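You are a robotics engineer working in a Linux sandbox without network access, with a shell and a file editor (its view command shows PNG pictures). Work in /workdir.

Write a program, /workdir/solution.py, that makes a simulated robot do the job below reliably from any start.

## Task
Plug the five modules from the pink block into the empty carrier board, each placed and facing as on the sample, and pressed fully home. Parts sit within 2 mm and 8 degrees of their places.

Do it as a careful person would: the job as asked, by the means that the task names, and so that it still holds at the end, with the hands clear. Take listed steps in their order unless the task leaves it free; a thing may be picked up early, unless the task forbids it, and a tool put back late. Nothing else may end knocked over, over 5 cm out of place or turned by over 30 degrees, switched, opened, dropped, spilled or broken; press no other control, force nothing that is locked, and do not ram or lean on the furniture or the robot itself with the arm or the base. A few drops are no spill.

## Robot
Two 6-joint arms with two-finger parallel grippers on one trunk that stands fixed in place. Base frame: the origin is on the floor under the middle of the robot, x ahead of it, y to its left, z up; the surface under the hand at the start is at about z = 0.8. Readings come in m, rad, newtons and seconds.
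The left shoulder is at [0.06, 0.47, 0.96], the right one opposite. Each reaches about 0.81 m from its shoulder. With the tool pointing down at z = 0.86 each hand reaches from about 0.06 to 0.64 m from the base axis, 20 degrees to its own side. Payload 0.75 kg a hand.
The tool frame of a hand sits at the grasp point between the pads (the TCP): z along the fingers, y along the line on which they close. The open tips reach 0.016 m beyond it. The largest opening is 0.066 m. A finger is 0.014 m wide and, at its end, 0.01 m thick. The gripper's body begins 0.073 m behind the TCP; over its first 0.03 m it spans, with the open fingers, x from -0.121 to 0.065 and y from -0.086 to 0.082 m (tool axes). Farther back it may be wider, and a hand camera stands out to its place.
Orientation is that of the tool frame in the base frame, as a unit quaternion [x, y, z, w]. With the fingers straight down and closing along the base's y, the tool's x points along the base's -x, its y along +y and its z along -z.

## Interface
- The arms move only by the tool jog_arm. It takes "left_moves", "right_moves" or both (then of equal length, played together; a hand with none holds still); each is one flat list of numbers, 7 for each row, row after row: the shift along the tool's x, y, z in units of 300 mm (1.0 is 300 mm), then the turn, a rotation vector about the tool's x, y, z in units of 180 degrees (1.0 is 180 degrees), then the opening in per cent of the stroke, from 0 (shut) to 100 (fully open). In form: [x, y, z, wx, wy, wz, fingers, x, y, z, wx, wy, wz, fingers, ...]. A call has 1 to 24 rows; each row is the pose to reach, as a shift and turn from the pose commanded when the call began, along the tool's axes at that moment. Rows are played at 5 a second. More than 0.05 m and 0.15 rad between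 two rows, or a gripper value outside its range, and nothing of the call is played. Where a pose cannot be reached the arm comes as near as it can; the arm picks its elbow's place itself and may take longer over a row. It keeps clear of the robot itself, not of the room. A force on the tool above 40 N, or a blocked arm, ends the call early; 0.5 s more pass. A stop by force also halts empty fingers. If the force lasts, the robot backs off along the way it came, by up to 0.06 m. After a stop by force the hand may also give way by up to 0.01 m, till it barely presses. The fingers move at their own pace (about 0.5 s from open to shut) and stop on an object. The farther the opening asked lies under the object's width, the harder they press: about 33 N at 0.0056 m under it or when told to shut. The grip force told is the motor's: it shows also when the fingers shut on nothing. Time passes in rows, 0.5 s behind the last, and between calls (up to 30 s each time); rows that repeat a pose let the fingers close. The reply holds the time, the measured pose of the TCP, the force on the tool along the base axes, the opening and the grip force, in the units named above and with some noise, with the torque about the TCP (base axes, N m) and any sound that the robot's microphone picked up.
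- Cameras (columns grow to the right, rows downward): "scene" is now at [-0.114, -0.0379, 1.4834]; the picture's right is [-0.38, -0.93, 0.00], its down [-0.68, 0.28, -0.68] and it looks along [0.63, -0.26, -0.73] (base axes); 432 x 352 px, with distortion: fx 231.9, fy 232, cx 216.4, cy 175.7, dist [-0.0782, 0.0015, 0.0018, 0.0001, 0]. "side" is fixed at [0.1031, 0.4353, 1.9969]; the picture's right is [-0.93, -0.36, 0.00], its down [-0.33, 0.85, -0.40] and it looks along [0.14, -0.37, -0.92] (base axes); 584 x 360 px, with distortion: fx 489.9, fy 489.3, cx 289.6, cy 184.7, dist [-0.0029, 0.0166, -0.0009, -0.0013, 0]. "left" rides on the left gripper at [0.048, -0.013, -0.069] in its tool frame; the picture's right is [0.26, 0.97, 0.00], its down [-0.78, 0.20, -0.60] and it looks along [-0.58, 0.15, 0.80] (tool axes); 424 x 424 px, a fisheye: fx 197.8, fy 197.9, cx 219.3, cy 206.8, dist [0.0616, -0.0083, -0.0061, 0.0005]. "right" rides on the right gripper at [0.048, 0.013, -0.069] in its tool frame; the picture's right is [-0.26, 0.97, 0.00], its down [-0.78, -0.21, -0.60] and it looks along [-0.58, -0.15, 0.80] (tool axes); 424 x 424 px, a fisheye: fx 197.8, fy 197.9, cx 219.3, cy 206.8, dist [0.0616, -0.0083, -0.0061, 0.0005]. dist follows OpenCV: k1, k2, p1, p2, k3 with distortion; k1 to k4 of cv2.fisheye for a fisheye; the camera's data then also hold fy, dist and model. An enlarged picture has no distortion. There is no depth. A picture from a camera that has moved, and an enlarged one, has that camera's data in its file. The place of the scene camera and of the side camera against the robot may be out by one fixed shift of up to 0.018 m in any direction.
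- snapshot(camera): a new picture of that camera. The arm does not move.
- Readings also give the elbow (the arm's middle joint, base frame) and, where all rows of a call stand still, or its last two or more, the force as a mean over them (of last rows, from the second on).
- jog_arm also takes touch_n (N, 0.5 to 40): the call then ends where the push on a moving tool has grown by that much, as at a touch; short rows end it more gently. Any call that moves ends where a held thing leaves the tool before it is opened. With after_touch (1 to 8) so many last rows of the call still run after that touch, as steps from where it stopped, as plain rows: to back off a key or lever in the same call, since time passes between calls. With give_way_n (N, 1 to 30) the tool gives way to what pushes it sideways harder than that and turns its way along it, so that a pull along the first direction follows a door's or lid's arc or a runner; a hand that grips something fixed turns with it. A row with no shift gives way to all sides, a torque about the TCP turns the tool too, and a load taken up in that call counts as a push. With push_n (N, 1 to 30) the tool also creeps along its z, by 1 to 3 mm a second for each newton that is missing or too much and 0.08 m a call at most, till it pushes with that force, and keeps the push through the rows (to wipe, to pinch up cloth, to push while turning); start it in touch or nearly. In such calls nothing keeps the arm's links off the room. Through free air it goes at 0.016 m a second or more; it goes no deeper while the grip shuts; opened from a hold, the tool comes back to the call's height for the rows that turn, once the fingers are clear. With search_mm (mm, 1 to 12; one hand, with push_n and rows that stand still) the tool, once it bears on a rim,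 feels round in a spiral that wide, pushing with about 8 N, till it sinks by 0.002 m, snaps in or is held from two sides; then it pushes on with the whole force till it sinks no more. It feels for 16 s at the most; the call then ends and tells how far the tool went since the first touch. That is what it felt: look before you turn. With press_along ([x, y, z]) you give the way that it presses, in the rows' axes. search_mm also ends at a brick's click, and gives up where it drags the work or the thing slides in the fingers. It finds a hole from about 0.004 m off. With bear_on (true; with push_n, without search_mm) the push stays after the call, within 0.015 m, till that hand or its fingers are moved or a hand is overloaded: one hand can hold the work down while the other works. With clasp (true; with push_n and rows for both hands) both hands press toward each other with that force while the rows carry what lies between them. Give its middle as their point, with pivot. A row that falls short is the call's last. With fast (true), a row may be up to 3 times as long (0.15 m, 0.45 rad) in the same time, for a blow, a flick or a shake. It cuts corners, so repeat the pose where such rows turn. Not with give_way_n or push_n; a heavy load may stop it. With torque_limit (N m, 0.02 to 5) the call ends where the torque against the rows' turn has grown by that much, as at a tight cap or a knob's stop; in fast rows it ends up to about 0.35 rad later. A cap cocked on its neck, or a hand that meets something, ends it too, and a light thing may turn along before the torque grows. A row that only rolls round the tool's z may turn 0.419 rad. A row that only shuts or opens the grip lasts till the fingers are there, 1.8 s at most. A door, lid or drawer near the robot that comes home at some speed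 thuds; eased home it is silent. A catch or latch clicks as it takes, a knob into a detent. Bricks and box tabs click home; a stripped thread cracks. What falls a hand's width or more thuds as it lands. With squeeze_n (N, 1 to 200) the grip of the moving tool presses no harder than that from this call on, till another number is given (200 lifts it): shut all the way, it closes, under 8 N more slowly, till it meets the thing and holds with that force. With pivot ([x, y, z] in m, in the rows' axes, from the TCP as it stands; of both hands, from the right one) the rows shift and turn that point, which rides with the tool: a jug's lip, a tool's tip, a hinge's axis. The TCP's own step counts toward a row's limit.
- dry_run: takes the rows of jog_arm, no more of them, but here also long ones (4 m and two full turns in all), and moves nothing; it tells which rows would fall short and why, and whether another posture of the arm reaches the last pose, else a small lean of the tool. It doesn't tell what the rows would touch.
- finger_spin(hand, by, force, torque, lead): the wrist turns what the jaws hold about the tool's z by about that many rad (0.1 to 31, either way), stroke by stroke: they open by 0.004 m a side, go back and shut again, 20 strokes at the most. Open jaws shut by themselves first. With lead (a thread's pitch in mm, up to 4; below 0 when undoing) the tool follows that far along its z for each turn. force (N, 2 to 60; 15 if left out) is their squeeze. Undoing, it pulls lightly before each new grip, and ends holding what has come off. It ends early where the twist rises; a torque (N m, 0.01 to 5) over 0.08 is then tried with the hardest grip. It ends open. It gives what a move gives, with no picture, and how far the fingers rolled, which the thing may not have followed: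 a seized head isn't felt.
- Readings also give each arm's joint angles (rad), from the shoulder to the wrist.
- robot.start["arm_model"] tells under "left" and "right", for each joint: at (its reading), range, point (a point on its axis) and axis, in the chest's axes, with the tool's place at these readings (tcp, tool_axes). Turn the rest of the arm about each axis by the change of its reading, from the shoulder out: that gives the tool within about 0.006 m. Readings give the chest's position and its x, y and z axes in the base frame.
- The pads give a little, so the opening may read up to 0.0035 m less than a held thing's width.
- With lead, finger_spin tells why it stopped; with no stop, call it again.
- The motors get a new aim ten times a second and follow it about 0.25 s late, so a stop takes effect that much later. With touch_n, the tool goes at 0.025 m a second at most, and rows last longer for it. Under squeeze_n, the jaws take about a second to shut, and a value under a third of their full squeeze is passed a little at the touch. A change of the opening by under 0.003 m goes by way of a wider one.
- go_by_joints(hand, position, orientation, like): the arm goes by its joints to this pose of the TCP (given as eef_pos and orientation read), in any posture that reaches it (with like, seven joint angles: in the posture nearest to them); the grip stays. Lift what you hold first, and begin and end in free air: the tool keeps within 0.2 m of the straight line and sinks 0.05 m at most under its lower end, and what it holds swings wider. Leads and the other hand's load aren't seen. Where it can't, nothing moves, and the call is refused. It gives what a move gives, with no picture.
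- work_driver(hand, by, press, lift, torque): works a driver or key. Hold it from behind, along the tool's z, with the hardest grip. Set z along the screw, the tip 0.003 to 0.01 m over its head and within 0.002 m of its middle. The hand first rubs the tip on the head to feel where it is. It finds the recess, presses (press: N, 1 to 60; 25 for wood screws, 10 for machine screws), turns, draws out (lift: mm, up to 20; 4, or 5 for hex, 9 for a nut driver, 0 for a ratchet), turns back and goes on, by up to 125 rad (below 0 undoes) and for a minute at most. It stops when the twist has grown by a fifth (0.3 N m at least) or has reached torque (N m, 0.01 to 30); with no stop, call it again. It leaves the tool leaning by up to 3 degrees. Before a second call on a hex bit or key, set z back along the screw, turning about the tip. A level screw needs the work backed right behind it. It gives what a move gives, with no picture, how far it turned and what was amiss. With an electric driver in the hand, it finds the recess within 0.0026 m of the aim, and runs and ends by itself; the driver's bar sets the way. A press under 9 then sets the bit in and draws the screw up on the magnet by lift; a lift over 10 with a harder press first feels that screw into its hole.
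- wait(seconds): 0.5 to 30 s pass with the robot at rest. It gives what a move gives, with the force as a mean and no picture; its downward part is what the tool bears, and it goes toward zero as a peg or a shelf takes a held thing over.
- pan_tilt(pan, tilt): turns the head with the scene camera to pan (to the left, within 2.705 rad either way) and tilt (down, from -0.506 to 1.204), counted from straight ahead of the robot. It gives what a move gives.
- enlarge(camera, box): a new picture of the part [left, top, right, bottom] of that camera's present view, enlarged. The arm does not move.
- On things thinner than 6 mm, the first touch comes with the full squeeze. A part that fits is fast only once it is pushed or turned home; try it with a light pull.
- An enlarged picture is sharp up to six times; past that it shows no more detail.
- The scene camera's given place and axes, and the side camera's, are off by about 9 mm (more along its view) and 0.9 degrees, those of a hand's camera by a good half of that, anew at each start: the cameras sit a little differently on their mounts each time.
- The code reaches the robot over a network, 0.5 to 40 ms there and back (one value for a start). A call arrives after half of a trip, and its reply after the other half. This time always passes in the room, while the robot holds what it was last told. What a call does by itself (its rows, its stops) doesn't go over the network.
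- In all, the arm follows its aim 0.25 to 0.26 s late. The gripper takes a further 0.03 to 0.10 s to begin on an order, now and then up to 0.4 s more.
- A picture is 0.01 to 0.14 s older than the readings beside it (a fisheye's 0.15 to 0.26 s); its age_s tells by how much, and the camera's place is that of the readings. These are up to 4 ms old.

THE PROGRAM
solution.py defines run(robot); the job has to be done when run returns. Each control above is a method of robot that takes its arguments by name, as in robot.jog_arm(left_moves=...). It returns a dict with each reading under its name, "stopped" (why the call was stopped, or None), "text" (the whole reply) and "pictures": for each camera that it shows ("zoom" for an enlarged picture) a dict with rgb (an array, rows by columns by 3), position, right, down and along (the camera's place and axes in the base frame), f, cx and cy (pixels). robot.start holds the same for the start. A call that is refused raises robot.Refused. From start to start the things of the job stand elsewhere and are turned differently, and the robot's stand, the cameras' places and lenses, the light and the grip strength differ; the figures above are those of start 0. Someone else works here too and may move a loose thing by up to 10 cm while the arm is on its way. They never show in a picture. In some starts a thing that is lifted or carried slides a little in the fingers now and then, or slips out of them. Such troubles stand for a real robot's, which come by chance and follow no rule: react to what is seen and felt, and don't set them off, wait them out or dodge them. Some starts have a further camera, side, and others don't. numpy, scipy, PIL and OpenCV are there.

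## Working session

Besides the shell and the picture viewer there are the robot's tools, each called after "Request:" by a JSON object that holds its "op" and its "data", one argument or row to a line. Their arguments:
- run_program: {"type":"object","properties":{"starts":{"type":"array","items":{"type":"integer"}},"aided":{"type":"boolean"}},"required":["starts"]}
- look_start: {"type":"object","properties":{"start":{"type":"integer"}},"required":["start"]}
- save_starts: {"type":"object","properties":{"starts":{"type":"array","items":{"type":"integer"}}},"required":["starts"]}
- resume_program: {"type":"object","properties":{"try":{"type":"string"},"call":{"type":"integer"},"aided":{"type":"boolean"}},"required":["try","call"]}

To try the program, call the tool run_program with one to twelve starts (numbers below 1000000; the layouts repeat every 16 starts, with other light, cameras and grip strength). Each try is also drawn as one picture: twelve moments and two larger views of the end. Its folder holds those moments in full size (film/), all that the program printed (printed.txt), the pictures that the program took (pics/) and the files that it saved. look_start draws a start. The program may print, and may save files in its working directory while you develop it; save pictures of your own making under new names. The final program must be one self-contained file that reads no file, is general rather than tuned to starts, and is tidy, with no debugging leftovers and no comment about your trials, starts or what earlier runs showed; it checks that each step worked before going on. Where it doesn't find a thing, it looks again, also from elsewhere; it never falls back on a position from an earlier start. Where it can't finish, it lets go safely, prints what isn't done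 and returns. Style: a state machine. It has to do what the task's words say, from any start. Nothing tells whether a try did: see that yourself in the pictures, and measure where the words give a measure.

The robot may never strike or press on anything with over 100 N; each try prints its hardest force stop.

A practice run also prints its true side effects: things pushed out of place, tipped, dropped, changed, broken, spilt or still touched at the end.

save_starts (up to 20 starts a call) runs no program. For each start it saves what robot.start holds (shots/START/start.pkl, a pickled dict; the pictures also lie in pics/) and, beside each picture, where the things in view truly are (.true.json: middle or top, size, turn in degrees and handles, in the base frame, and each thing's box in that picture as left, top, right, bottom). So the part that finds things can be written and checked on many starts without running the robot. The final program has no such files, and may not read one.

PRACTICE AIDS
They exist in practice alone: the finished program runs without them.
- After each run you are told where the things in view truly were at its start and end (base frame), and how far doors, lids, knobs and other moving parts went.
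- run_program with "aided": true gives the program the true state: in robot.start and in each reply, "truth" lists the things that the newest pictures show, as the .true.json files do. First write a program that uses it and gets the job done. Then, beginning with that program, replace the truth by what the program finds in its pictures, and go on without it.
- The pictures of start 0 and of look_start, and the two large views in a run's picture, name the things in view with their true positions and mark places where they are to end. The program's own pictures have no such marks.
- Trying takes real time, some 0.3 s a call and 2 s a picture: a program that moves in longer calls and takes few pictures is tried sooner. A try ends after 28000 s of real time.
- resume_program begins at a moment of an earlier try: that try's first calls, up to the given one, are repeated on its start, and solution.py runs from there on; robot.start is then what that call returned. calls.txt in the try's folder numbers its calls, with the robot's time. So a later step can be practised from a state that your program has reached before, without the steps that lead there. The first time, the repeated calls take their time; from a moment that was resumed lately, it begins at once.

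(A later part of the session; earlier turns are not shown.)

```bash
cd /workdir; head -c 29000 src/50_job.py
```

```text
# ---------------------------------------------------------------- the job

ENTRY = SOCKET_TOP + PLUG_END - SEATED      # a module's height over its seat when the plug meets the socket's rim
TRAVEL_HEIGHT = 100
SURVEY_PLACES = [(400, 30), (400, 250), (400, -200), (550, 30)]
SEARCH_PLACES = [(0, 20), (-170, 20), (150, 20), (-100, 190), (100, 190), (-330, 60), (310, 40)]    # from the pink block


class State(Enum):
    """Each state's value names the method of Job that does its work and gives the next state."""
    SURVEY = 'survey'
    CALIBRATE = 'calibrate'
    READ_SAMPLE = 'read_sample'
    SEARCH = 'search'
    PLAN = 'plan'
    APPROACH = 'approach'
    GRASP = 'grasp'
    CARRY = 'carry'
    ALIGN = 'align'
    PLUG_IN = 'plug_in'
    SET_DOWN = 'set_down'
    PUT_BACK = 'put_back'
    RELEASE = 'release'
    INSPECT = 'inspect'
    RECOVER = 'recover'
    FINAL_CHECK = 'final_check'
    DONE = 'done'


class Job:
    MOST_STEPS = 400
    MOST_SETBACKS = 10      # for one module, or for getting ready

    def __init__(self, robot):
        self.body = Body(robot)
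        self.head = Head(self.body)
        self.arms = [Arm(self.body, hand) for hand in ('left', 'right')]
        self.bench = Bench()
        self.move = None                                    # the move under way
        self.held = None                                    # its module's pose in the tool frame, while gripped
        self.origin = None                                  # the tool's pose when it took the module
        self.goal = None                                    # the tool's pose that puts the module in its place
        self.looks = 0                                      # hovers since the last try at a grasp
        self.misses = 0                                     # setbacks with the present grip
        self.setbacks = Counter()
        self.failures = {module: [] for module in MODULES}  # hand and tool pose of grasps that went wrong
        self.refuted = {module: [] for module in MODULES}   # places where a module seemed to be, and was not

    def run(self):
        state = State.SURVEY
        for _ in range(self.MOST_STEPS):
            try:
                state = getattr(self, state.value)()
            except Setback as setback:
                subject = self.move.module if self.move else None
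                print(f'{state.value}{f" ({subject.name})" if subject else ""}: {setback}')
                self.setbacks[subject] += 1
                state = State.RECOVER
            if state is State.DONE or max(self.setbacks.values(), default=0) > 2 * self.MOST_SETBACKS:
                break
        self.finish()

    def pending(self):
        """The modules that are neither mounted nor given up."""
        return [m for m in MODULES if m not in self.bench.mounted and self.setbacks[m] < self.MOST_SETBACKS]

    def missing(self):
        return [module for module in self.pending() if module not in self.bench.loose]

    def make_way(self, arm=None):
        for other in self.arms:
            if other is not arm:
                other.park()

    def hand_views(self, place, distance, radius, arms=None):
        """Pictures of the place from one viewpoint after another, each unlike the earlier ones."""
        for arm in arms or sorted(self.arms, key=lambda arm: norm(arm.shoulder - place)):
            poses = arm.viewpoints(place, [distance])
            if len(poses) < 12:
                poses = arm.viewpoints(place, [distance, 1.5 * distance, 2 * distance])
            if not poses:
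                continue
            postures = arm.joints_for(np.array(poses)) * (3, 3, 3, 2, 2, 0.7)
            novelty = 100 - norm(postures - postures.mean(0))
            for _ in range(min(7, len(poses))):
                choice = novelty.argmax()
                novelty = np.minimum(novelty, norm(postures - postures[choice]))
                self.make_way(arm)
                arm.travel(poses[choice], 120, FULL_GAP)
                yield arm.look(place, radius)

    # -- getting ready

    def survey(self):
        """Find the carrier, the sample and the pink block with the scene camera."""
        for arm in self.arms:
            arm.back_off()
        self.make_way()
        bench = self.bench
        place = np.array([*SURVEY_PLACES[self.setbacks[None] % len(SURVEY_PLACES)], TABLE])
        self.head.face(place)
        wide = self.head.look(place, 400)
        if bench.carrier is None:
            bench.carrier = self.find_flat(wide, place, BOARD, BOARD_TOP, 'carrier')
        wide.screens = [(BOARD, bench.carrier)]
        if bench.sample is None:
            bench.sample = self.find_flat(wide, place, SAMPLE, BOARD_TOP, 'sample')
        if bench.block is None:
            bench.block = self.find_flat(wide, place, BLOCK, BLOCK_TOP, 'pink block')
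        return State.CALIBRATE

    def find_flat(self, wide, place, shape, top, name):
        guess = max(match(wide, shape, place + Z * (top + shape.middle[2]), UPRIGHT, 320), key=lambda found: found[0])[1]
        middle = at_height(wide, apply(guess, shape.middle), TABLE + top + shape.middle[2])
        view = self.head.look(middle, 115)
        fit = fit_resting(view, shape, middle, UPRIGHT, 30, 2)
        if fit.edges < 0.6 or fit.colours < 0.4:
            raise Setback(f'the {name} does not show where it seemed to be')
        return frame(turn(Z * heading(fit.pose)), at_height(view, fit.pose[:3, 3], TABLE + top))

    def calibrate(self):
        """Find each hand's fingers in its camera, then learn the arm's errors from views of the carrier."""
        carrier = self.bench.carrier
        for arm in self.arms:
            if arm.mount is arm.given_mount:
                self.find_fingers(arm)
            if len(arm.sightings) >= 3:
                continue
            for view in self.hand_views(carrier[:3, 3], 230, 115, [arm]):
                turns = [turn(Z * yaw * DEG) @ carrier[:3, :3] for yaw in (-7, 0, 7)]
                fit = fit_resting(view, BOARD, carrier[:3, 3], turns, 60, 1)
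                if fit.edges > 0.7 and fit.doubt < 1:
                    miss = offset(carrier, fit.pose)
                    arm.learn(view, fit.pose, carrier)
                    if len(arm.sightings) >= 3 and norm(miss[:3]) < 2.5 and norm(miss[3:]) < 0.6 * DEG:
                        break
            if len(arm.sightings) < 3:
                raise Setback(f'the {arm.hand} camera did not find the carrier')
        return State.READ_SAMPLE

    def find_fingers(self, arm):
        mounts = []
        self.make_way(arm)
        for x, y, opening in ((400, 250, 55), (400, 250, 30), (450, 150, 45), (380, 80, 35), (480, 330, 50)):
            arm.travel(frame(pointing(0), (x, arm.side * y, TABLE + 170)), 130, opening)
            view = arm.look(apply(arm.tool, (0, 0, -3)), opening / 2 + 22)
            view.screens = []
            fit = fit_fingers(view, finger_shape(arm.gap), view.tool)
            if fit.edges > 0.7:
                mount = inv(fit.pose) @ view.pose
                for other in mounts:
                    if norm(offset(*map(inv, (mount, other)))[:3]) < 2:
                        arm.mount = moved(mount, offset(mount, other) / 2)
                        return
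                mounts.append(mount)
        raise Setback(f'the {arm.hand} camera did not find its fingers')

    def read_sample(self):
        """See which way each module faces on the sample."""
        bench, evidence = self.bench, np.zeros(len(MODULES))
        middle = apply(bench.sample, SAMPLE.middle)
        for view in self.hand_views(middle, 200, 100):
            fit = fit_resting(view, SAMPLE, middle, [bench.sample[:3, :3]], 20, 1)
            if fit.edges < 0.6:
                continue
            bench.sample = levelled(fit.pose)
            evidence += [likeness(view, m.shape, fit.pose @ m.seat()) - likeness(view, m.shape, fit.pose @ m.seat(math.pi))
                         for m in MODULES]
            if np.abs(evidence).min() > 0.1:
                bench.facing = {m: 0.0 if e > 0 else math.pi for m, e in zip(MODULES, evidence)}
                return State.SEARCH
        raise Setback('the modules on the sample could not be made out')

    # -- finding and choosing

    def search(self):
        """Look for the modules whose place is not known: with the scene camera, then from nearby with the hands."""
        bench = self.bench
        self.make_way()
        view = self.head.look(bench.block[:3, 3], 200)
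        if not self.follow_block(view):
            with suppress(Setback):
                bench.block = self.find_flat(view, bench.block[:3, 3] - Z * BLOCK_TOP, BLOCK, BLOCK_TOP, 'pink block')
        row = unit(bench.block[:3, 3] - bench.carrier[:3, 3]) * (1, 1, 0)
        places = [bench.block[:3, 3] + across * row + ahead * np.cross(Z, row) for across, ahead in SEARCH_PLACES]
        scene_views = ((self.head.look(place, 150), place) for place in places)
        hand_views = ((view, place) for first in (0, 1) for place in places
                      for view in itertools.islice(self.hand_views(place, 250, 160), first, first + 1))
        likely = []
        for count, (view, place) in enumerate(itertools.chain(scene_views, hand_views)):
            likely += self.candidates(view, place)
            for score, module, pose in sorted(likely, key=lambda candidate: -candidate[0]):
                free = all(norm(pose[:2, 3] - other[:2, 3]) > 16 for _, other in bench.modules())
                if module in self.missing() and free and score > 0.76 - 0.02 * count:
                    bench.loose[module] = pose
            if not self.missing():
                return State.PLAN
        for module in self.missing():
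            print(f'search: the {module.name} module is not to be seen')
            self.setbacks[module] += self.MOST_SETBACKS // 2
        return State.PLAN

    def candidates(self, view, place):
        """(score, module, pose) for whatever looks like a missing module in the picture."""
        bench, found = self.bench, []
        view.screens += [(SAMPLE_SPACE, bench.sample)] + bench.modules()
        relief = Relief([(BOARD, bench.carrier), (BLOCK, bench.block)])
        floors = [(spot, min(relief.at(spot), TABLE + BOARD_TOP)) for spot in spots(view, place, 190, 22)]
        floors = [(at_height(view, spot, floor + PLUG_END), floor) for spot, floor in floors]
        for module in self.missing():
            rough = [max(match(view, module.shape, spot, ROUGH, 14, 20), key=lambda match: match[0]) for spot, _ in floors]
            scores = [score + 0.3 * painted(view, module, pose) for score, pose in rough]
            for index in np.argsort(scores)[::-1][:4]:
                floor = floors[index][1]
                fit = identify(view, module, apply(rough[index][1], module.shape.middle), 12, floor)
                if fit is None or view.shows(apply(fit.pose, module.shape.corners)).mean() < 0.7:
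                    continue
                middle = apply(fit.pose, module.shape.middle)
                pose = shift(at_height(view, middle, floor + module.shape.height(fit.pose)) - middle) @ fit.pose
                refuted = sum(norm(pose[:2, 3] - other) < 15 for other in self.refuted[module])
                pale = max(0, 0.7 - painted(view, module, fit.pose))
                found.append((fit.score - 0.08 * refuted - 0.25 * pale, module, pose))
                if found[-1][0] > 0.76:
                    break
        return found

    def plan(self):
        """Choose the next move: an easy one, but first those that mounted neighbours would hinder; tall modules last."""
        bench, last = self.bench, self.move and self.move.arm
        self.move, ranks = None, []
        for module in self.pending():
            if module not in bench.loose:
                continue
            move = Planner(bench, self.arms, module, self.failures[module]).easiest()
            rank = move.cost + 2 * (move.arm is not last) + 2 * self.setbacks[module] + module.shape.corners[:, 2].max() / 10
            if np.isfinite(move.cost) and any(norm(bench.seat(m)[:2, 3] - bench.loose[module][:2, 3]) < 80
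                                              for m in self.pending() if m is not module):
                later = Planner(bench.without_others(module), self.arms, module, self.failures[module]).easiest()
                rank -= 3 * np.clip(later.cost - move.cost, 0, 30)
            ranks.append((rank, move))
        if not ranks:
            return State.SEARCH if self.pending() else State.FINAL_CHECK
        rank, move = min(ranks, key=lambda pair: pair[0])
        if np.isinf(rank):
            print(f'plan: the {move.module.name} module is out of reach')
            self.setbacks[move.module] += 2
            self.refuted[move.module].append(bench.loose.pop(move.module)[:2, 3])
            return State.PLAN
        self.move = move
        return State.APPROACH

    # -- taking a module

    def approach(self):
        """Hover over the module, see exactly how it lies, and fit the grasp to that."""
        bench, arm, module, grasp = self.bench, self.move.arm, self.move.module, self.move.grasp
        pose = bench.loose[module]
        tool = pose @ grasp['pose']
        self.make_way(arm)
        rise = max(30, apply(pose, module.shape.corners)[:, 2].max() + TIP + 12 - tool[2, 3])
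        arm.travel(shift(Z * rise) @ tool, TRAVEL_HEIGHT, grasp['width'] + 14)
        self.failures[module].append((arm.hand, tool))
        self.look_at(arm, module, pose)
        self.failures[module].pop()
        self.looks += 1
        move = Planner(bench, self.arms, module, self.failures[module]).move(arm, keep=tool)
        if np.isinf(move.cost) or move.cost > self.move.cost + 4 * self.looks:
            return State.PLAN
        self.move = move
        change = offset(tool, bench.loose[module] @ move.grasp['pose'])
        near = norm(change[:2]) < 15 and norm(change[3:]) < 16 * DEG
        return State.GRASP if near or self.looks > 3 else State.APPROACH

    def look_at(self, arm, module, expected):
        """Find the module near the expected pose with the hand's camera, and the pink block if it is beside it."""
        bench, middle = self.bench, apply(expected, module.shape.middle)
        view = arm.look(middle, module.shape.radius + 28)
        view.screens += bench.modules(but=module)
        fit = identify(view, module, middle, 18, middle[2] - module.shape.height(expected), expected)
        if fit is None:
            self.refuted[module].append(expected[:2, 3])
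            raise Setback('the module is not where it was')
        bench.loose[module] = fit.pose
        view.screens.append((module.shape, fit.pose))
        self.follow_block(view)

    def follow_block(self, view):
        """Correct the pink block's pose by its edges, as it gets nudged; tells whether they showed."""
        fit = fit_edges(view, BLOCK, self.bench.block, (24, 12, 6, 3, 2), leeway=SLIDING)
        if fit.edges > 0.55:
            self.bench.block = frame(turn(Z * heading(fit.pose)), (*fit.pose[:2, 3], TABLE + BLOCK_TOP))
        return fit.edges > 0.55

    def grasp(self):
        """Go down round the module and close on the edges of its board."""
        arm, module, grasp = self.move.arm, self.move.module, self.move.grasp
        pose = self.bench.loose[module]
        tool = pose @ grasp['pose']
        self.failures[module].append((arm.hand, tool))
        self.looks = 0
        arm.opening = min(FULL_GAP, grasp['width'] + 2 * grasp['room'])
        above = shift(Z * (grasp['depth'] + 6)) @ tool
        if arm.lower(above, 9) > 2:
            raise Setback('the fingers were held up above the module')
        arm.centre(above, 1.2)
        short = arm.lower(tool, 4.5)
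        if short > max(grasp['depth'] - 3, 1.3):
            raise Setback(f'the fingers were held up {short:.1f} mm above the grasp')
        if short > 0.6:
            arm.relax()
        arm.grip(0)
        if not self.gripping():
            raise Setback(f'the fingers closed to {arm.gap:.1f} mm')
        self.failures[module].pop()
        self.held = inv(arm.tool) @ pose
        self.held[1, 3] = 0
        self.origin, self.misses = arm.tool, 0
        del self.bench.loose[module]
        return State.CARRY

    def gripping(self):
        return -4 < self.move.arm.gap - self.move.grasp['width'] < 1.5

    # -- bringing it to its place

    def destination(self):
        return self.bench.seat(self.move.module) if self.move.rest is None else self.bench.block @ self.move.rest

    def carry(self):
        """Carry the module, no higher than the things on the way ask, to just over its destination."""
        arm = self.move.arm
        hover = shift(Z * (ENTRY + 12 if self.move.rest is None else 16)) @ self.destination() @ inv(self.held)
        way = np.linspace(arm.tool[:3, 3], hover[:3, 3], 40)
        highest = Relief(self.bench.things()).at(way, 45).max() - TABLE
        arm.travel(hover, max(highest, 32) + 38)
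        if not self.gripping():
            raise Setback('the module left the fingers')
        return State.ALIGN

    def align(self):
        """See in one picture how the module sits in the fingers and where its destination is."""
        bench, move, arm, module = self.bench, self.move, self.move.arm, self.move.module
        place = self.destination()
        view = arm.look((place[:3, 3] + apply(arm.tool, self.held[:3, 3])) / 2 - 5 * Z, 62)
        pose = self.fit_held(view)
        self.held = inv(view.tool) @ pose
        slip = offset(inv(move.grasp['pose']), self.held)
        if norm(slip[:3]) > 4 or norm(slip[3:]) > 7 * DEG:
            grasp = np.array([move.grasp])
            grasp['pose'] = inv(self.held)
            better = Planner(bench, self.arms, module, []).best(arm, grasp, np.zeros(1))
            if np.isfinite(better.cost):
                self.move = better
                return State.CARRY
        view.screens += [(module.shape, pose)] + bench.modules()
        if move.rest is None:
            board = fit_edges(view, BOARD, bench.carrier, (16, 10, 6, 3, 2), leeway=FIXED)
            if board.edges < 0.6:
                raise Setback('the carrier does not show under the module')
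            self.goal = board.pose @ module.seat(bench.facing[module]) @ inv(self.held)
            return State.PLUG_IN
        if not self.follow_block(view):
            raise Setback('the pink block does not show under the module')
        self.goal = place @ inv(self.held)
        return State.SET_DOWN

    def fit_held(self, view):
        shape, expected = self.move.module.shape, view.tool @ self.held
        fit = fit_edges(view, shape, expected, (16, 10, 6, 3, 2), leeway=(6, 6, 6, 0.1, 0.1, 0.1))
        if fit.edges < 0.85:
            turns = [turn(view.tool[:3, 1] * a * DEG) @ expected[:3, :3] for a in range(-48, 49, 8)]
            guesses = sorted(match(view, shape, apply(expected, shape.middle), turns, 14), key=lambda found: -found[0])
            fit = max([fit] + [fit_edges(view, shape, T, (16, 10, 6, 3, 2)) for _, T in guesses[:3]], key=lambda f: f.edges)
        if fit.edges < 0.6:
            raise Setback('the module does not show in the fingers')
        return fit.pose

    def plug_in(self):
        """Steer the plug into the socket, let the socket guide it, and press until it snaps home."""
        arm, goal = self.move.arm, self.goal
        above = shift(Z * (ENTRY + 2.5)) @ goal
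        arm.lower(above, 4)
        arm.centre(above, 0.7)
        self.body.sounds.clear()
        line = goal
        for _ in range(24):
            arm.steer(shift(Z * (arm.height_over(line) - 2.2)) @ line)
            snapped = any('snap' in sound or 'click' in sound for sound in self.body.sounds)
            entered = snapped or arm.height_over(goal) < ENTRY - 2.5
            if entered and line is goal:
                line = frame(goal[:3, :3], arm.tool[:3, 3])
            if arm.push - arm.friction > (24 if entered and not snapped else 12):
                break
        if not entered:
            raise Setback('the plug bears on the rim of the socket')
        if not snapped and arm.height_over(goal) > 0.5:
            raise Setback('the module did not snap home')
        return State.RELEASE

    def set_down(self):
        """Stand the module on the pink block, for another grasp."""
        arm = self.move.arm
        arm.lower(shift(Z * 4) @ self.goal, 6)
        arm.centre(shift(Z * 4) @ self.goal, 2)
        if arm.lower(shift(-Z * 8) @ self.goal, 2) < 1:
            raise Setback('the module did not meet the pink block')
        return State.RELEASE

    def put_back(self):
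        """Give up this grip: stand the module where it was taken from."""
        arm = self.move.arm
        arm.travel(shift(Z * 20) @ self.origin, TRAVEL_HEIGHT)
        arm.lower(self.origin, 4)
        self.release()
        return self.start_over()

    def release(self):
        arm, grasp = self.move.arm, self.move.grasp
        arm.relax()
        self.bench.loose[self.move.module] = arm.tool @ self.held
        self.held = None
        arm.grip(grasp['width'] + 2 * grasp['room'])
        arm.move(shift(Z * 45) @ arm.tool)
        return State.INSPECT

    def inspect(self):
        """See that the module has stayed as it was put."""
        bench, arm, module = self.bench, self.move.arm, self.move.module
        if self.move.rest is None:
            seated = self.seating(arm.look(bench.seat(module)[:3, 3], 65), module)
            if seated is not None:
                del bench.loose[module]
                bench.mounted[module] = module.seat(bench.facing[module])
                return State.PLAN
            raise Setback('the module does not sit home')
        self.look_at(arm, module, bench.loose[module])
        return State.PLAN

    def seating(self, view, module):
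        """The module's pose on the carrier if the picture shows it home and facing right, else None."""
        bench, seat = self.bench, module.seat(self.bench.facing[module])
        others = bench.modules(but=module)
        board = fit_edges(view, BOARD, bench.carrier, (16, 10, 6, 3, 2), others + [(module.shape, bench.carrier @ seat)], FIXED)
        fit = fit_edges(view, module.shape, board.pose @ seat, (8, 6, 3, 2), others, (2, 2, 2, 0.05, 0.05, 0.05))
        miss = offset(board.pose @ seat, fit.pose)
        facing = likeness(view, module.shape, fit.pose) - likeness(view, module.shape, fit.pose @ frame(turn(Z * math.pi)))
        good = board.edges > 0.6 and fit.edges > 0.6 and facing > -0.03
        return miss if good and norm(miss[:2]) < 1.8 and miss[2] < 1.2 and norm(miss[3:]) < 5 * DEG else None

    # -- setbacks and the end

    def recover(self):
        """Back off; go on with the module if it is still in the fingers, else look for it anew."""
        if self.move is None:
            for arm in self.arms:
                arm.back_off()
            if self.setbacks[None] >= self.MOST_SETBACKS:
                return State.DONE
            return State.SEARCH if self.bench.facing else State.SURVEY
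        arm = self.move.arm
        self.body.call('wait', seconds=1)
        if self.held is not None and self.gripping():
            arm.back_off()
            self.misses += 1
            return State.CARRY if self.misses < (4 if self.move.rest is None else 2) else State.PUT_BACK
        if arm.opening == 0:
            arm.grip(arm.gap + 8)
        arm.back_off()
        return self.start_over()

    def start_over(self):
        self.bench.loose.pop(self.move.module, None)
        self.held = self.move = None
        return State.SEARCH

    def final_check(self):
        """See once more that all the modules sit home."""
        bench = self.bench
        doubted = list(bench.mounted)
        for view in itertools.islice(self.hand_views(apply(bench.carrier, (0, 5, 12)), 180, 85), 4):
            doubted = [module for module in doubted if self.seating(view, module) is None]
            if not doubted:
                return State.DONE
        for module in doubted:
            print(f'final_check: the {module.name} module does not sit home')
            self.setbacks[module] += 2
            del bench.mounted[module]
        return State.PLAN

    def finish(self):
        try:
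            if self.held is not None:
                self.put_back()
            self.make_way()
        except Setback as setback:
            print(f'finish: {setback}')
        left = [module.name for module in MODULES if module not in self.bench.mounted]
        print(f'Not plugged in: {", ".join(left)}.' if left else 'All five modules are plugged in as on the sample.')


def run(robot):
    Job(robot).run()
```

```bash
cd /workdir; tail -c +29001 src/50_job.py; cat dev/hooks.py dev/trailer.py build.py dev/brief.sh dev/show.py
```

```text
# ---- dev hooks
import builtins as _b
_T=open('trace.txt','w')
def print(*a,**k):
    _b.print(*a,file=_T,flush=True)
    if a and isinstance(a[0],str) and a[0][:1].isalpha(): _b.print(*a)
def _D(x): return np.round(x/np.repeat((1,DEG),3),1)
def _wrap(owner,name,after):
    get=(lambda:owner[name]) if isinstance(owner,dict) else (lambda:getattr(owner,name))
    f=get()
    def g(*a,**k):
        r=f(*a,**k);after(r,*a,**k);return r
    if isinstance(owner,dict): owner[name]=g
    else: setattr(owner,name,g)
_J=[]
def _state(name):
    f=getattr(Job,name)
    def g(self):
        _J[:]=[self];m=self.move
        print('[%d t%.0f] %s %s'%(sum(n!='note' for n,*_ in _LOG)-1,self.body.readings['t'],name.upper(),m.module.colour if m else ''))
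        r=f(self)
        if name in('plan','approach','align') and self.move and (name!='align' or self.move is not m):
            mv=self.move;G=mv.grasp['pose'];Q=self.destination();P=self.bench.loose.get(mv.module,Q)
            d=lambda T:'%d/%.2f'%(angle(T[:3,2],-Z)/DEG*np.sign(T[2,0]+1e-6),mv.arm.joints_for(T)[2])
            print('   move %s %s%s c%.1f g%.1f d%.1f %s>%s %s'%(mv.module.colour,mv.arm.hand[0].upper(),'Y' if abs(G[1,1])>.5 else 'X',mv.cost,mv.grasp['cost'],mv.grasp['depth'],d(P@G),d(Q@G),'' if mv.rest is None else 'REST%d'%(angle(mv.rest[:3,2],Z)/DEG)))
        if name=='grasp': print('   gap',self.move.arm.gap-self.move.grasp['width'],'held',_D(offset(inv(self.move.grasp['pose']),self.held)))
        if name=='align': print('   held',_D(offset(inv(m.grasp['pose']),self.held)),'goal',_D(offset(self.destination()@inv(self.held),self.goal)) if r is not State.CARRY else '')
        if name=='survey': print('   ',[(T[:2,3].round(),round(heading(T)/DEG,1)) for T in(self.bench.carrier,self.bench.sample,self.bench.block)])
        if name=='read_sample': print('   ',list(self.bench.facing.values()))
        return r
    setattr(Job,name,g)
for _s in State:
    if _s is not State.DONE:_state(_s.value)
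def _who(n=2): return [x.function for x in _ins.stack(0)[n:n+6]]
def _fit(r,view,shape,*a,**k):
    w=[x for x in _who(3) if x!='g']
    if w[0] in('fit_whole',) : return
    _show(r,view,shape,w[0])
def _show(r,view,shape,who):
    name={id(BOARD):'board',id(SAMPLE):'sample',id(BLOCK):'block',**{id(m.shape):m.colour for m in MODULES}}.get(id(shape),'fingers')
    note('fit',who=who,name=name,pose=r.pose,cam=view.pose,screens=[T for _,T in view.screens],edges=r.edges,colours=r.colours,gap=_J[0].move.arm.gap if _J[0].move else 0)
    print('     fit %s %s e%.2f c%.2f d%.2f'%(who,name,r.edges,r.colours,r.doubt),r.pose[:3,3].round(1),'yaw %.1f tilt %.1f'%(heading(r.pose)/DEG,angle(r.pose[:3,2],Z)/DEG))
_wrap(globals(),'fit_edges',_fit)
_wrap(globals(),'fit_resting',lambda r,view,shape,*a,**k:None if 'identify' in _who(3)[:2] else _show(r,view,shape,'rest'))
_wrap(globals(),'identify',lambda r,view,m,place,*a:_show(r,view,m.shape,'identify') if r else (note('nofit',name=m.colour,place=place,cam=view.pose,args=a),print('     no',m.colour,place.round())))
_wrap(Job,'seating',lambda r,*a:print('     seating',a[2].colour,None if r is None else _D(r)))
def _steer(r,arm,T):
    j=_J[0];w=_who(3)
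    if 'plug_in' in w or 'set_down' in w: print('       ',_D(offset(j.goal,arm.tool))[:3],arm.push,j.body.readings.get('heard') or '')
    elif 'grasp' in w: print('       ',_D(offset(j.bench.loose[j.move.module]@j.move.grasp['pose'],arm.tool))[:3],arm.push)
_wrap(Arm,'steer',_steer)

# ---- dev logging (not in the final file)
import pickle as _pk, time as _time, traceback as _tb, inspect as _ins
np.set_printoptions(precision=2, suppress=True, linewidth=200)
_LOG = []
class _Spy:
    def __init__(s, robot): s._r = robot; s.start = robot.start; s.Refused = robot.Refused; _LOG.append(('start', {}, robot.start, ''))
    def __getattr__(s, name):
        def f(**k):
            r = getattr(s._r, name)(**k)
            _LOG.append((name, k, r, '<'.join(x.function for x in _ins.stack(0)[2:7]))); return r
        return f
def note(kind, **k): _LOG.append(('note', k, {}, kind))
_run = run
def run(robot):
    t = _time.time(); c = _time.process_time()
    try: _run(_Spy(robot))
    except Exception: _tb.print_exc(file=__import__('sys').stdout)
    finally:
        _pk.dump(_LOG, open('log.pkl', 'wb'))
        print('wall %.0f cpu %.0f pictures %d' % (_time.time() - t, _time.process_time() - c, sum(n in ('enlarge', 'snapshot') for n, *_ in _LOG)))
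import sys,glob
mode=sys.argv[1]
parts=sorted(glob.glob('/workdir/src/[0-9]*.py'))
text=''.join(open(p).read() for p in parts)
open('/workdir/dev/sol.py','w').write(text)
if mode!='final':
    if mode!='dev': text+=open(f'/workdir/dev/{mode}.py').read()
    else: text+=open('/workdir/dev/hooks.py').read()
    text+=open('/workdir/dev/trailer.py').read()
open('/workdir/solution.py','w').write(text.rstrip()+'\n')
#!/bin/bash
# brief.sh RUN : moves and setbacks
for r in "$@"; do f=/workdir/runs/$r/trace.txt; [ -f $f ] || f=/workdir/runs/$r/printed.txt
echo "== $r"; awk '/^\[/{s=$1" "$2" "$3} /^   move/{if(s~/PLAN/)print s,$0} /^[a-zA-Z]/{print s,"!!",$0}' $f | cut -c1-150; done
from dbg import *
import sys
SH={'board':BOARD,'sample':SAMPLE,'block':BLOCK,**{m.colour:m.shape for m in MODULES}}
def pictures(run):
    """{call number: (picture, notes, last readings, stack)}"""
    L=log(run);out={};n=-1;cur=None;last=L[0][2]
    for name,k,r,t in L:
        if name!='note':n+=1
        if 'left_eef_pos' in r:last=r
        if name=='enlarge':cur=out[n]=(r['pictures']['zoom'],[],last,t,k['camera'])
        if name=='note' and cur:cur[1].append((t,k))
    return out
def view_of(p):
    pic,ns,last,t,cam=p;v=View(pic)
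    for kind,k in ns:
        if 'cam' in k:v.pose=k['cam']
        if cam!='scene' and k.get('screens'):v.tool=k['screens'][0];v.screens=[(finger_shape(1000*last[cam+'_finger_gap'],75),v.tool)]
    return v
if __name__=='__main__':
    ims=[]
    for arg in sys.argv[1:]:
        if '_' in arg:P=pictures(arg);continue
        for n in (P if arg=='all' else [min(k for k in P if k>=int(arg))]):
            v=view_of(P[n]);items={k['name']:(SH[k['name']],k['pose']) for kind,k in P[n][1] if kind=='fit' and k['name'] in SH}
            ims.append(draw(v,list(items.values()),0.5 if arg=='all' else 1,'%d %s'%(n,' '.join('%s%.2f'%(k['name'][:3],k.get('edges',0)) for _,k in P[n][1] if 'name' in k))))
    mosaic('t',ims,8 if 'all' in sys.argv else 3)
```

Request:
{"op": "run_program", "data": {
  "starts": [3,5,6,7,8,10],
  "aided": true
}}

```text
start 3: the program ran to its end; ended at 461 s after 316 calls; force stops 0; side effects: none; picture: runs/014_start3/film.png
truly, at the start (base frame, m): purple controller module middle [0.495, -0.103, 0.808], turned 170.0 degrees; green radio module middle [0.501, -0.178, 0.808], turned -15.0 degrees; red thumbstick module middle [0.321, -0.274, 0.819], turned -164.0 degrees; blue screen module middle [0.45, -0.046, 0.807], turned -92.0 degrees; yellow keypad module middle [0.377, -0.342, 0.81], turned -99.0 degrees; white trackball middle [0.452, -0.319, 0.818], turned -56.0 degrees; black parts tray middle [0.452, -0.319, 0.808], turned -56.0 degrees; pink antistatic block middle [0.378, -0.166, 0.804], turned -90.0 degrees; small green lead board middle [0.63, -0.25, 0.804], turned -90.0 degrees; flux brush middle [0.55, -0.1, 0.808], turned -90.0 degrees; solder reel middle [0.697, -0.38, 0.813], turned -90.0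 degrees; gamepad front shell middle [0.586, -0.656, 0.814], turned -90.0 degrees; bench cloth middle [0.623, 0.138, 0.801]; thumbstick cap middle [0.664, -0.62, 0.811], turned -90.0 degrees; sponge middle [0.65, -0.08, 0.816]
truly, at the end (base frame, m): purple controller module middle [0.403, 0.012, 0.82], turned -90.0 degrees; green radio module middle [0.403, -0.05, 0.82], turned -91.0 degrees; red thumbstick module middle [0.355, 0.035, 0.832], turned -90.0 degrees; blue screen module middle [0.355, -0.01, 0.82], turned -91.0 degrees; yellow keypad module middle [0.355, -0.055, 0.823], turned -90.0 degrees; white trackball middle [0.452, -0.319, 0.818], turned -56.0 degrees; black parts tray middle [0.452, -0.319, 0.808], turned -56.0 degrees; pink antistatic block middle [0.386, -0.164, 0.804], turned -90.0 degrees; direction pad middle [0.587, -0.637, 0.827], turned to 0.0 degrees (shut 0.0, open 5.0); gamepad front shell middle [0.586, -0.656, 0.814], turned -90.0 degrees; small green lead board middle [0.63, -0.25, 0.804], turned -90.0 degrees; thumbstick cap middle [0.664, -0.62, 0.811], turned -90.0 degrees; solder reel middle [0.697, -0.38, 0.813], turned -90.0 degrees
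truly, parts that move: direction pad turns from 0 (shut) to 5 (open) degrees: 0 at the start, 0 to 0 on the way, 0 at the end
approach (controller): the module is not where it was
grasp (controller): the fingers were held up 1.4 mm above the grasp
grasp (controller): the fingers were held up 1.5 mm above the grasp
grasp (controller): the fingers were held up 1.4 mm above the grasp
grasp (controller): the fingers were held up 1.3 mm above the grasp
All five modules are plugged in as on the sample.
wall 540 cpu 95 pictures 58

start 5: the program ran to its end; ended at 459 s after 298 calls; force stops 0; side effects: none; picture: runs/014_start5/film.png
truly, at the start (base frame, m): purple controller module middle [0.295, -0.184, 0.808], turned -22.0 degrees; green radio module middle [0.442, -0.027, 0.808], turned 90.0 degrees; red thumbstick module middle [0.22, -0.046, 0.819], turned 0.0 degrees; blue screen module middle [0.442, 0.078, 0.807], turned 36.0 degrees; yellow keypad module middle [0.243, 0.041, 0.81], turned -170.0 degrees; white trackball middle [0.388, -0.208, 0.818], turned -88.0 degrees; black parts tray middle [0.388, -0.208, 0.808], turned -88.0 degrees; pink antistatic block middle [0.328, -0.066, 0.804], turned -90.0 degrees; flux brush middle [0.5, 0.0, 0.808], turned -90.0 degrees; bench cloth middle [0.573, 0.238, 0.801]; sponge middle [0.6, 0.02, 0.816]; small green lead board middle [0.58, -0.15, 0.804], turned -90.0 degrees; solder reel middle [0.647, -0.28, 0.813], turned -90.0 degrees
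truly, at the end (base frame, m): purple controller module middle [0.353, 0.112, 0.82], turned -90.0 degrees; green radio module middle [0.353, 0.05, 0.82], turned -90.0 degrees; red thumbstick module middle [0.305, 0.135, 0.832], turned -90.0 degrees; blue screen module middle [0.305, 0.09, 0.82], turned -90.0 degrees; yellow keypad module middle [0.305, 0.045, 0.823], turned -90.0 degrees; direction pad middle [0.537, -0.537, 0.827], turned to 0.0 degrees (shut 0.0, open 5.0); gamepad front shell middle [0.536, -0.556, 0.814], turned -90.0 degrees; white trackball middle [0.388, -0.208, 0.818], turned -88.0 degrees; black parts tray middle [0.388, -0.208, 0.808], turned -88.0 degrees; thumbstick cap middle [0.614, -0.52, 0.811], turned -90.0 degrees; gamepad back shell middle [0.525, -0.713, 0.821], turned -90.0 degrees; clear sensor lens middle [0.623, -0.544, 0.806], turned -90.0 degrees; bench cloth middle [0.573, 0.238, 0.801]; green circuit board middle [0.623, -0.61, 0.803], turned -90.0 degrees; right rear paddle middle [0.525, -0.753, 0.83], slid to -0.0 (shut 0.0, open 0.001); grid mat middle [0.627, -0.6, 0.801], turned -90.0 degrees
truly, parts that move: direction pad turns from 0 (shut) to 5 (open) degrees: 0 at the start, 0 to 0 on the way, 0 at the end; right rear paddle slides from 0 (shut) to 1 (open) mm: -0 at the start, -0 to -0 on the way, -0 at the end
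approach (screen): the module is not where it was
All five modules are plugged in as on the sample.
wall 507 cpu 79 pictures 49

start 6: the program ran to its end; ended at 568 s after 380 calls; force stops 0; side effects: none; picture: runs/014_start6/film.png
truly, at the start (base frame, m): purple controller module middle [0.448, -0.308, 0.808], turned 129.0 degrees; green radio module middle [0.422, -0.228, 0.808], turned -34.0 degrees; red thumbstick module middle [0.545, -0.13, 0.819], turned 31.0 degrees; blue screen module middle [0.321, -0.154, 0.807], turned 96.0 degrees; yellow keypad module middle [0.509, 0.07, 0.81], turned 155.0 degrees; pink antistatic block middle [0.428, -0.166, 0.804], turned -90.0 degrees; white trackball middle [0.531, -0.289, 0.818], turned -77.0 degrees; black parts tray middle [0.531, -0.289, 0.808], turned -77.0 degrees; flux brush middle [0.6, -0.1, 0.808], turned -90.0 degrees; bench cloth middle [0.673, 0.138, 0.801]; sponge middle [0.7, -0.08, 0.816]; small green lead board middle [0.68, -0.25, 0.804], turned -90.0 degrees
truly, at the end (base frame, m): purple controller module middle [0.453, 0.012, 0.82], turned -90.0 degrees; green radio module middle [0.453, -0.05, 0.82], turned -90.0 degrees; red thumbstick module middle [0.405, 0.035, 0.832], turned -90.0 degrees; blue screen module middle [0.405, -0.01, 0.82], turned -90.0 degrees; yellow keypad module middle [0.405, -0.055, 0.823], turned -90.0 degrees; white trackball middle [0.531, -0.289, 0.818], turned -77.0 degrees; black parts tray middle [0.531, -0.289, 0.808], turned -77.0 degrees; pink antistatic block middle [0.425, -0.171, 0.804], turned -90.0 degrees; direction pad middle [0.637, -0.637, 0.827], turned to 0.0 degrees (shut 0.0, open 5.0)
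truly, parts that move: direction pad turns from 0 (shut) to 5 (open) degrees: 0 at the start, 0 to 0 on the way, 0 at the end
inspect (thumbstick): the module does not sit home
approach (keypad): the module is not where it was
All five modules are plugged in as on the sample.
wall 660 cpu 119 pictures 63

start 7: the program ran to its end; ended at 475 s after 313 calls; force stops 0; side effects: none; picture: runs/014_start7/film.png
truly, at the start (base frame, m): purple controller module middle [0.271, -0.07, 0.808], turned 94.0 degrees; green radio module middle [0.472, -0.003, 0.808], turned 117.0 degrees; red thumbstick module middle [0.498, -0.08, 0.819], turned -135.0 degrees; blue screen module middle [0.392, -0.216, 0.807], turned -160.0 degrees; yellow keypad module middle [0.32, -0.243, 0.81], turned -172.0 degrees; pink antistatic block middle [0.378, -0.116, 0.804], turned -90.0 degrees; flux brush middle [0.55, -0.05, 0.808], turned -90.0 degrees; white trackball middle [0.471, -0.223, 0.818], turned -89.0 degrees; black parts tray middle [0.471, -0.223, 0.808], turned -89.0 degrees; sponge middle [0.65, -0.03, 0.816]; bench cloth middle [0.623, 0.188, 0.801]; small green lead board middle [0.63, -0.2, 0.804], turned -90.0 degrees
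truly, at the end (base frame, m): purple controller module middle [0.403, 0.062, 0.821], turned -89.0 degrees; green radio module middle [0.403, 0.0, 0.82], turned -91.0 degrees; red thumbstick module middle [0.355, 0.085, 0.832], turned -90.0 degrees; blue screen module middle [0.355, 0.04, 0.82], turned -91.0 degrees; yellow keypad module middle [0.355, -0.005, 0.823], turned -90.0 degrees; white trackball middle [0.471, -0.223, 0.818], turned -89.0 degrees; black parts tray middle [0.471, -0.223, 0.808], turned -89.0 degrees; direction pad middle [0.586, -0.587, 0.827], turned to 0.0 degrees (shut 0.0, open 5.0); gamepad front shell middle [0.586, -0.606, 0.814], turned -90.0 degrees; pink antistatic block middle [0.378, -0.116, 0.804], turned -90.0 degrees; thumbstick cap middle [0.664, -0.57, 0.811], turned -90.0 degrees; solder reel middle [0.697, -0.33, 0.813], turned -90.0 degrees
truly, parts that move: direction pad turns from 0 (shut) to 5 (open) degrees: 0 at the start, 0 to 0 on the way, 0 at the end
approach (keypad): the module is not where it was
All five modules are plugged in as on the sample.
wall 539 cpu 85 pictures 50

start 8: the program ran to its end; ended at 509 s after 327 calls; force stops 0; side effects: none; picture: runs/014_start8/film.png
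truly, at the start (base frame, m): purple controller module middle [0.536, -0.104, 0.808], turned 56.0 degrees; green radio module middle [0.346, -0.217, 0.808], turned 174.0 degrees; red thumbstick module middle [0.325, -0.12, 0.819], turned 48.0 degrees; blue screen module middle [0.334, 0.022, 0.807], turned 166.0 degrees; yellow keypad module middle [0.526, 0.052, 0.81], turned 138.0 degrees; pink antistatic block middle [0.428, -0.066, 0.804], turned -90.0 degrees; white trackball middle [0.487, -0.215, 0.818], turned -101.0 degrees; flux brush middle [0.6, 0.0, 0.808], turned -90.0 degrees; black parts tray middle [0.487, -0.215, 0.808], turned -101.0 degrees; sponge middle [0.7, 0.02, 0.816]; bench cloth middle [0.673, 0.238, 0.801]
truly, at the end (base frame, m): purple controller module middle [0.453, 0.112, 0.82], turned -90.0 degrees; green radio module middle [0.453, 0.05, 0.82], turned -90.0 degrees; red thumbstick module middle [0.405, 0.135, 0.832], turned -91.0 degrees; blue screen module middle [0.405, 0.09, 0.82], turned -90.0 degrees; yellow keypad module middle [0.405, 0.045, 0.823], turned -90.0 degrees; white trackball middle [0.487, -0.215, 0.818], turned -101.0 degrees; black parts tray middle [0.487, -0.215, 0.808], turned -101.0 degrees; direction pad middle [0.636, -0.537, 0.827], turned to 0.0 degrees (shut 0.0, open 5.0); gamepad front shell middle [0.636, -0.556, 0.814], turned -90.0 degrees
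truly, parts that move: direction pad turns from 0 (shut) to 5 (open) degrees: 0 at the start, 0 to 0 on the way, 0 at the end
inspect (controller): the module does not sit home
plug_in (thumbstick): the plug bears on the rim of the socket
All five modules are plugged in as on the sample.
wall 584 cpu 107 pictures 52

start 10: the program ran to its end; ended at 358 s after 252 calls; force stops 0; side effects: none; picture: runs/014_start10/film.png
truly, at the start (base frame, m): purple controller module middle [0.489, 0.127, 0.808], turned 164.0 degrees; green radio module middle [0.315, 0.054, 0.808], turned 5.0 degrees; red thumbstick module middle [0.498, -0.069, 0.819], turned -90.0 degrees; blue screen module middle [0.493, 0.069, 0.807], turned 99.0 degrees; yellow keypad module middle [0.347, -0.128, 0.81], turned 39.0 degrees; pink antistatic block middle [0.378, -0.016, 0.804], turned -90.0 degrees; white trackball middle [0.482, -0.133, 0.818], turned -109.0 degrees; black parts tray middle [0.482, -0.133, 0.808], turned -109.0 degrees; flux brush middle [0.55, 0.05, 0.808], turned -90.0 degrees; bench cloth middle [0.623, 0.288, 0.801]; sponge middle [0.65, 0.07, 0.816]; small green lead board middle [0.63, -0.1, 0.804], turned -90.0 degrees; solder reel middle [0.697, -0.23, 0.813], turned -90.0 degrees
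truly, at the end (base frame, m): purple controller module middle [0.403, 0.162, 0.82], turned -90.0 degrees; green radio module middle [0.403, 0.1, 0.82], turned -90.0 degrees; red thumbstick module middle [0.355, 0.185, 0.832], turned -90.0 degrees; blue screen module middle [0.355, 0.14, 0.82], turned -90.0 degrees; yellow keypad module middle [0.355, 0.095, 0.823], turned -90.0 degrees; direction pad middle [0.587, -0.487, 0.827], turned to 0.0 degrees (shut 0.0, open 5.0); gamepad front shell middle [0.586, -0.506, 0.814], turned -90.0 degrees; left rear paddle middle [0.575, -0.623, 0.83], slid to -0.0 (shut 0.0, open 0.001); gamepad back shell middle [0.575, -0.663, 0.821], turned -90.0 degrees; thumbstick cap middle [0.664, -0.47, 0.811], turned -90.0 degrees; bench cloth middle [0.623, 0.288, 0.801]; white trackball middle [0.482, -0.133, 0.818], turned -109.0 degrees; green circuit board middle [0.673, -0.56, 0.803], turned -90.0 degrees; grid mat middle [0.677, -0.55, 0.801], turned -90.0 degrees; black parts tray middle [0.482, -0.133, 0.808], turned -109.0 degrees; right shoulder bumper middle [0.653, -0.637, 0.809], turned -90.0 degrees
truly, parts that move: direction pad turns from 0 (shut) to 5 (open) degrees: 0 at the start, 0 to 0 on the way, 0 at the end; left rear paddle slides from 0 (shut) to 1 (open) mm: -0 at the start, -0 to -0 on the way, -0 at the end; right rear paddle slides from 0 (shut) to 1 (open) mm: -0 at the start, -0 to -0 on the way, -0 at the end
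plug_in (keypad): the plug bears on the rim of the socket
All five modules are plugged in as on the sample.
wall 394 cpu 45 pictures 40
```

```bash
cd /workdir/dev; ./brief.sh 014_start3 014_start5 014_start6 014_start7 014_start8 014_start10
```

```text
== 014_start3
[49 t89] PLAN    move green RY c0.0 g0.0 d5.5 0/1.01>0/0.92 
[82 t146] PLAN    move yellow RY c0.0 g0.0 d5.5 0/1.92>0/1.14 
[112 t177] PLAN    move purple RY c0.8 g0.0 d5.5 -11/0.92>-12/0.82 
[112 t177] APPROACH !! approach (controller): the module is not where it was
[119 t191] PLAN    move blue RY c2.8 g1.0 d5.5 -6/0.80>-6/1.02 
[157 t230] PLAN    move red RY c0.9 g0.0 d5.5 -6/2.07>-6/0.73 
[195 t266] PLAN    move purple RX c7.7 g2.5 d2.5 -13/1.17>36/1.06 
[197 t271] PLAN    move purple RX c12.7 g3.7 d2.5 -13/1.23>36/1.07 
[199 t278] GRASP !! grasp (controller): the fingers were held up 1.4 mm above the grasp
[212 t294] PLAN    move purple RX c13.2 g4.2 d2.5 12/1.22>-36/1.05 
[214 t304] GRASP !! grasp (controller): the fingers were held up 1.5 mm above the grasp
[227 t320] PLAN    move purple RX c15.6 g3.7 d2.5 -12/1.22>36/1.07 
[229 t328] GRASP !! grasp (controller): the fingers were held up 1.4 mm above the grasp
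[243 t346] PLAN    move purple RX c13.6 g3.7 d2.5 18/1.29>-29/0.98 
[245 t356] GRASP !! grasp (controller): the fingers were held up 1.3 mm above the grasp
[257 t374] PLAN    move purple RX c10.3 g3.7 d2.5 -37/1.44>12/0.76 
[259 t383] PLAN    move purple RX c15.9 g5.5 d2.5 -37/1.49>12/1.26 REST0
[282 t417] PLAN    move purple RY c0.8 g0.0 d5.5 -12/1.35>-12/0.82 
[313 t452] FINAL_CHECK !! All five modules are plugged in as on the sample.
[313 t452] FINAL_CHECK !! wall 540 cpu 95 pictures 58
== 014_start5
[51 t100] PLAN    move blue LY c0.0 g0.0 d5.5 0/0.84>0/1.42 
[51 t100] APPROACH !! approach (screen): the module is not where it was
[60 t127] PLAN    move yellow LY c0.0 g0.0 d5.5 0/1.36>0/1.22 
[94 t168] PLAN    move red LY c0.0 g0.0 d5.5 0/0.92>0/1.60 
[124 t204] PLAN    move purple RY c4.6 g0.0 d5.5 -29/1.64>-29/0.80 
[161 t252] PLAN    move green RY c6.9 g0.0 d5.5 -12/0.86>-12/1.10 REST0
[184 t284] PLAN    move green LX c1.2 g1.0 d5.5 -5/0.88>-6/1.16 
[219 t329] PLAN    move blue LX c8.0 g1.0 d5.5 20/1.11>-18/1.00 REST0
[241 t370] PLAN    move blue RX c8.0 g1.0 d5.5 -20/1.64>18/0.98 REST0
[264 t409] PLAN    move blue LY c0.2 g0.0 d5.5 6/0.87>6/1.33 
[295 t451] FINAL_CHECK !! All five modules are plugged in as on the sample.
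[295 t451] FINAL_CHECK !! wall 507 cpu 79 pictures 49
== 014_start6
[52 t94] PLAN    move blue RY c1.7 g1.0 d5.5 -12/1.48>-12/0.88 
[91 t182] PLAN    move purple RY c3.3 g0.0 d5.5 -24/1.66>-24/0.75 
[124 t223] PLAN    move green RY c6.8 g1.5 d2.5 0/1.50>0/0.55 
[126 t230] PLAN    move red RY c8.0 g0.0 d5.5 -12/0.80>-12/1.32 REST0
[152 t268] PLAN    move red RY c2.2 g0.0 d5.5 -17/0.89>-18/0.73 
[185 t309] INSPECT !! inspect (thumbstick): the module does not sit home
[192 t317] PLAN    move red LY c0.2 g0.0 d5.5 -6/0.92>-6/0.92 
[227 t358] PLAN    move yellow LY c18.7 g1.2 d5.5 -24/1.02>-39/0.64 REST14
[252 t388] PLAN    move yellow RY c0.0 g0.0 d5.5 0/1.27>0/0.88 
[252 t388] APPROACH !! approach (keypad): the module is not where it was
[261 t410] PLAN    move yellow RX c7.6 g1.0 d5.5 18/1.82>-18/0.95 REST0
[289 t458] PLAN    move yellow RY c0.0 g0.0 d5.5 0/1.16>0/0.88 
[318 t489] PLAN    move green RY c26.8 g1.5 d2.5 0/1.50>0/0.55 
[346 t526] PLAN    move green RY c0.7 g0.0 d5.5 -11/1.10>-12/0.86 
[377 t560] FINAL_CHECK !! All five modules are plugged in as on the sample.
[377 t560] FINAL_CHECK !! wall 660 cpu 119 pictures 63
== 014_start7
[48 t91] PLAN    move yellow RY c0.0 g0.0 d5.5 0/1.92>0/0.84 
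[48 t91] APPROACH !! approach (keypad): the module is not where it was
[57 t119] PLAN    move blue RY c0.7 g0.0 d5.5 -11/1.79>-12/0.84 
[91 t168] PLAN    move purple LY c0.8 g0.0 d5.5 -6/0.74>-6/0.82 
[137 t226] PLAN    move red RY c2.9 g0.0 d5.5 -23/1.17>-24/0.83 
[178 t276] PLAN    move yellow RX c7.8 g1.0 d5.5 -19/2.03>18/1.57 REST0
[203 t323] PLAN    move yellow RY c0.0 g0.0 d5.5 0/1.33>0/0.84 
[245 t373] PLAN    move green LY c8.6 g0.0 d5.5 -24/0.86>-24/0.89 REST0
[270 t411] PLAN    move green RY c0.7 g0.0 d5.5 -12/1.14>-12/0.87 
[309 t460] FINAL_CHECK !! All five modules are plugged in as on the sample.
[309 t460] FINAL_CHECK !! wall 539 cpu 85 pictures 50
== 014_start8
[50 t96] PLAN    move blue LY c0.0 g0.0 d5.5 0/1.03>0/1.11 
[83 t161] PLAN    move yellow LY c8.1 g0.0 d5.5 -12/0.53>-12/0.55 
[118 t211] PLAN    move green RY c7.0 g1.5 d2.5 -30/2.04>-29/0.68 
[157 t263] PLAN    move purple RY c7.7 g0.0 d5.5 -12/0.76>-12/0.85 REST0
[179 t297] PLAN    move purple LY c1.7 g0.0 d5.5 17/0.83>18/1.27 
[214 t350] INSPECT !! inspect (controller): the module does not sit home
[220 t357] PLAN    move purple LY c0.0 g0.0 d5.5 0/0.99>0/1.00 
[249 t399] PLAN    move red RY c6.7 g0.0 d5.5 0/1.52>0/0.83 REST0
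[273 t438] PLAN    move red LY c1.6 g0.0 d5.5 -17/0.86>-18/1.02 
[289 t467] PLUG_IN !! plug_in (thumbstick): the plug bears on the rim of the socket
[323 t495] FINAL_CHECK !! All five modules are plugged in as on the sample.
[323 t495] FINAL_CHECK !! wall 584 cpu 107 pictures 52
== 014_start10
[50 t100] PLAN    move purple LY c0.0 g0.0 d5.5 0/0.86>0/1.39 
[74 t136] PLAN    move blue LY c0.8 g0.0 d5.5 -11/0.80>-12/1.30 
[106 t176] PLAN    move green LX c1.0 g1.0 d5.5 0/1.24>0/1.15 
[143 t214] PLAN    move yellow RY c3.6 g0.0 d5.5 23/0.98>24/0.71 
[155 t240] PLUG_IN !! plug_in (keypad): the plug bears on the rim of the socket
[190 t268] PLAN    move red RY c6.6 g0.0 d5.5 11/0.70>12/0.90 REST0
[214 t306] PLAN    move red LY c0.0 g0.0 d5.5 0/0.91>0/1.64 
[249 t350] FINAL_CHECK !! All five modules are plugged in as on the sample.
[249 t350] FINAL_CHECK !! wall 394 cpu 45 pictures 40
```

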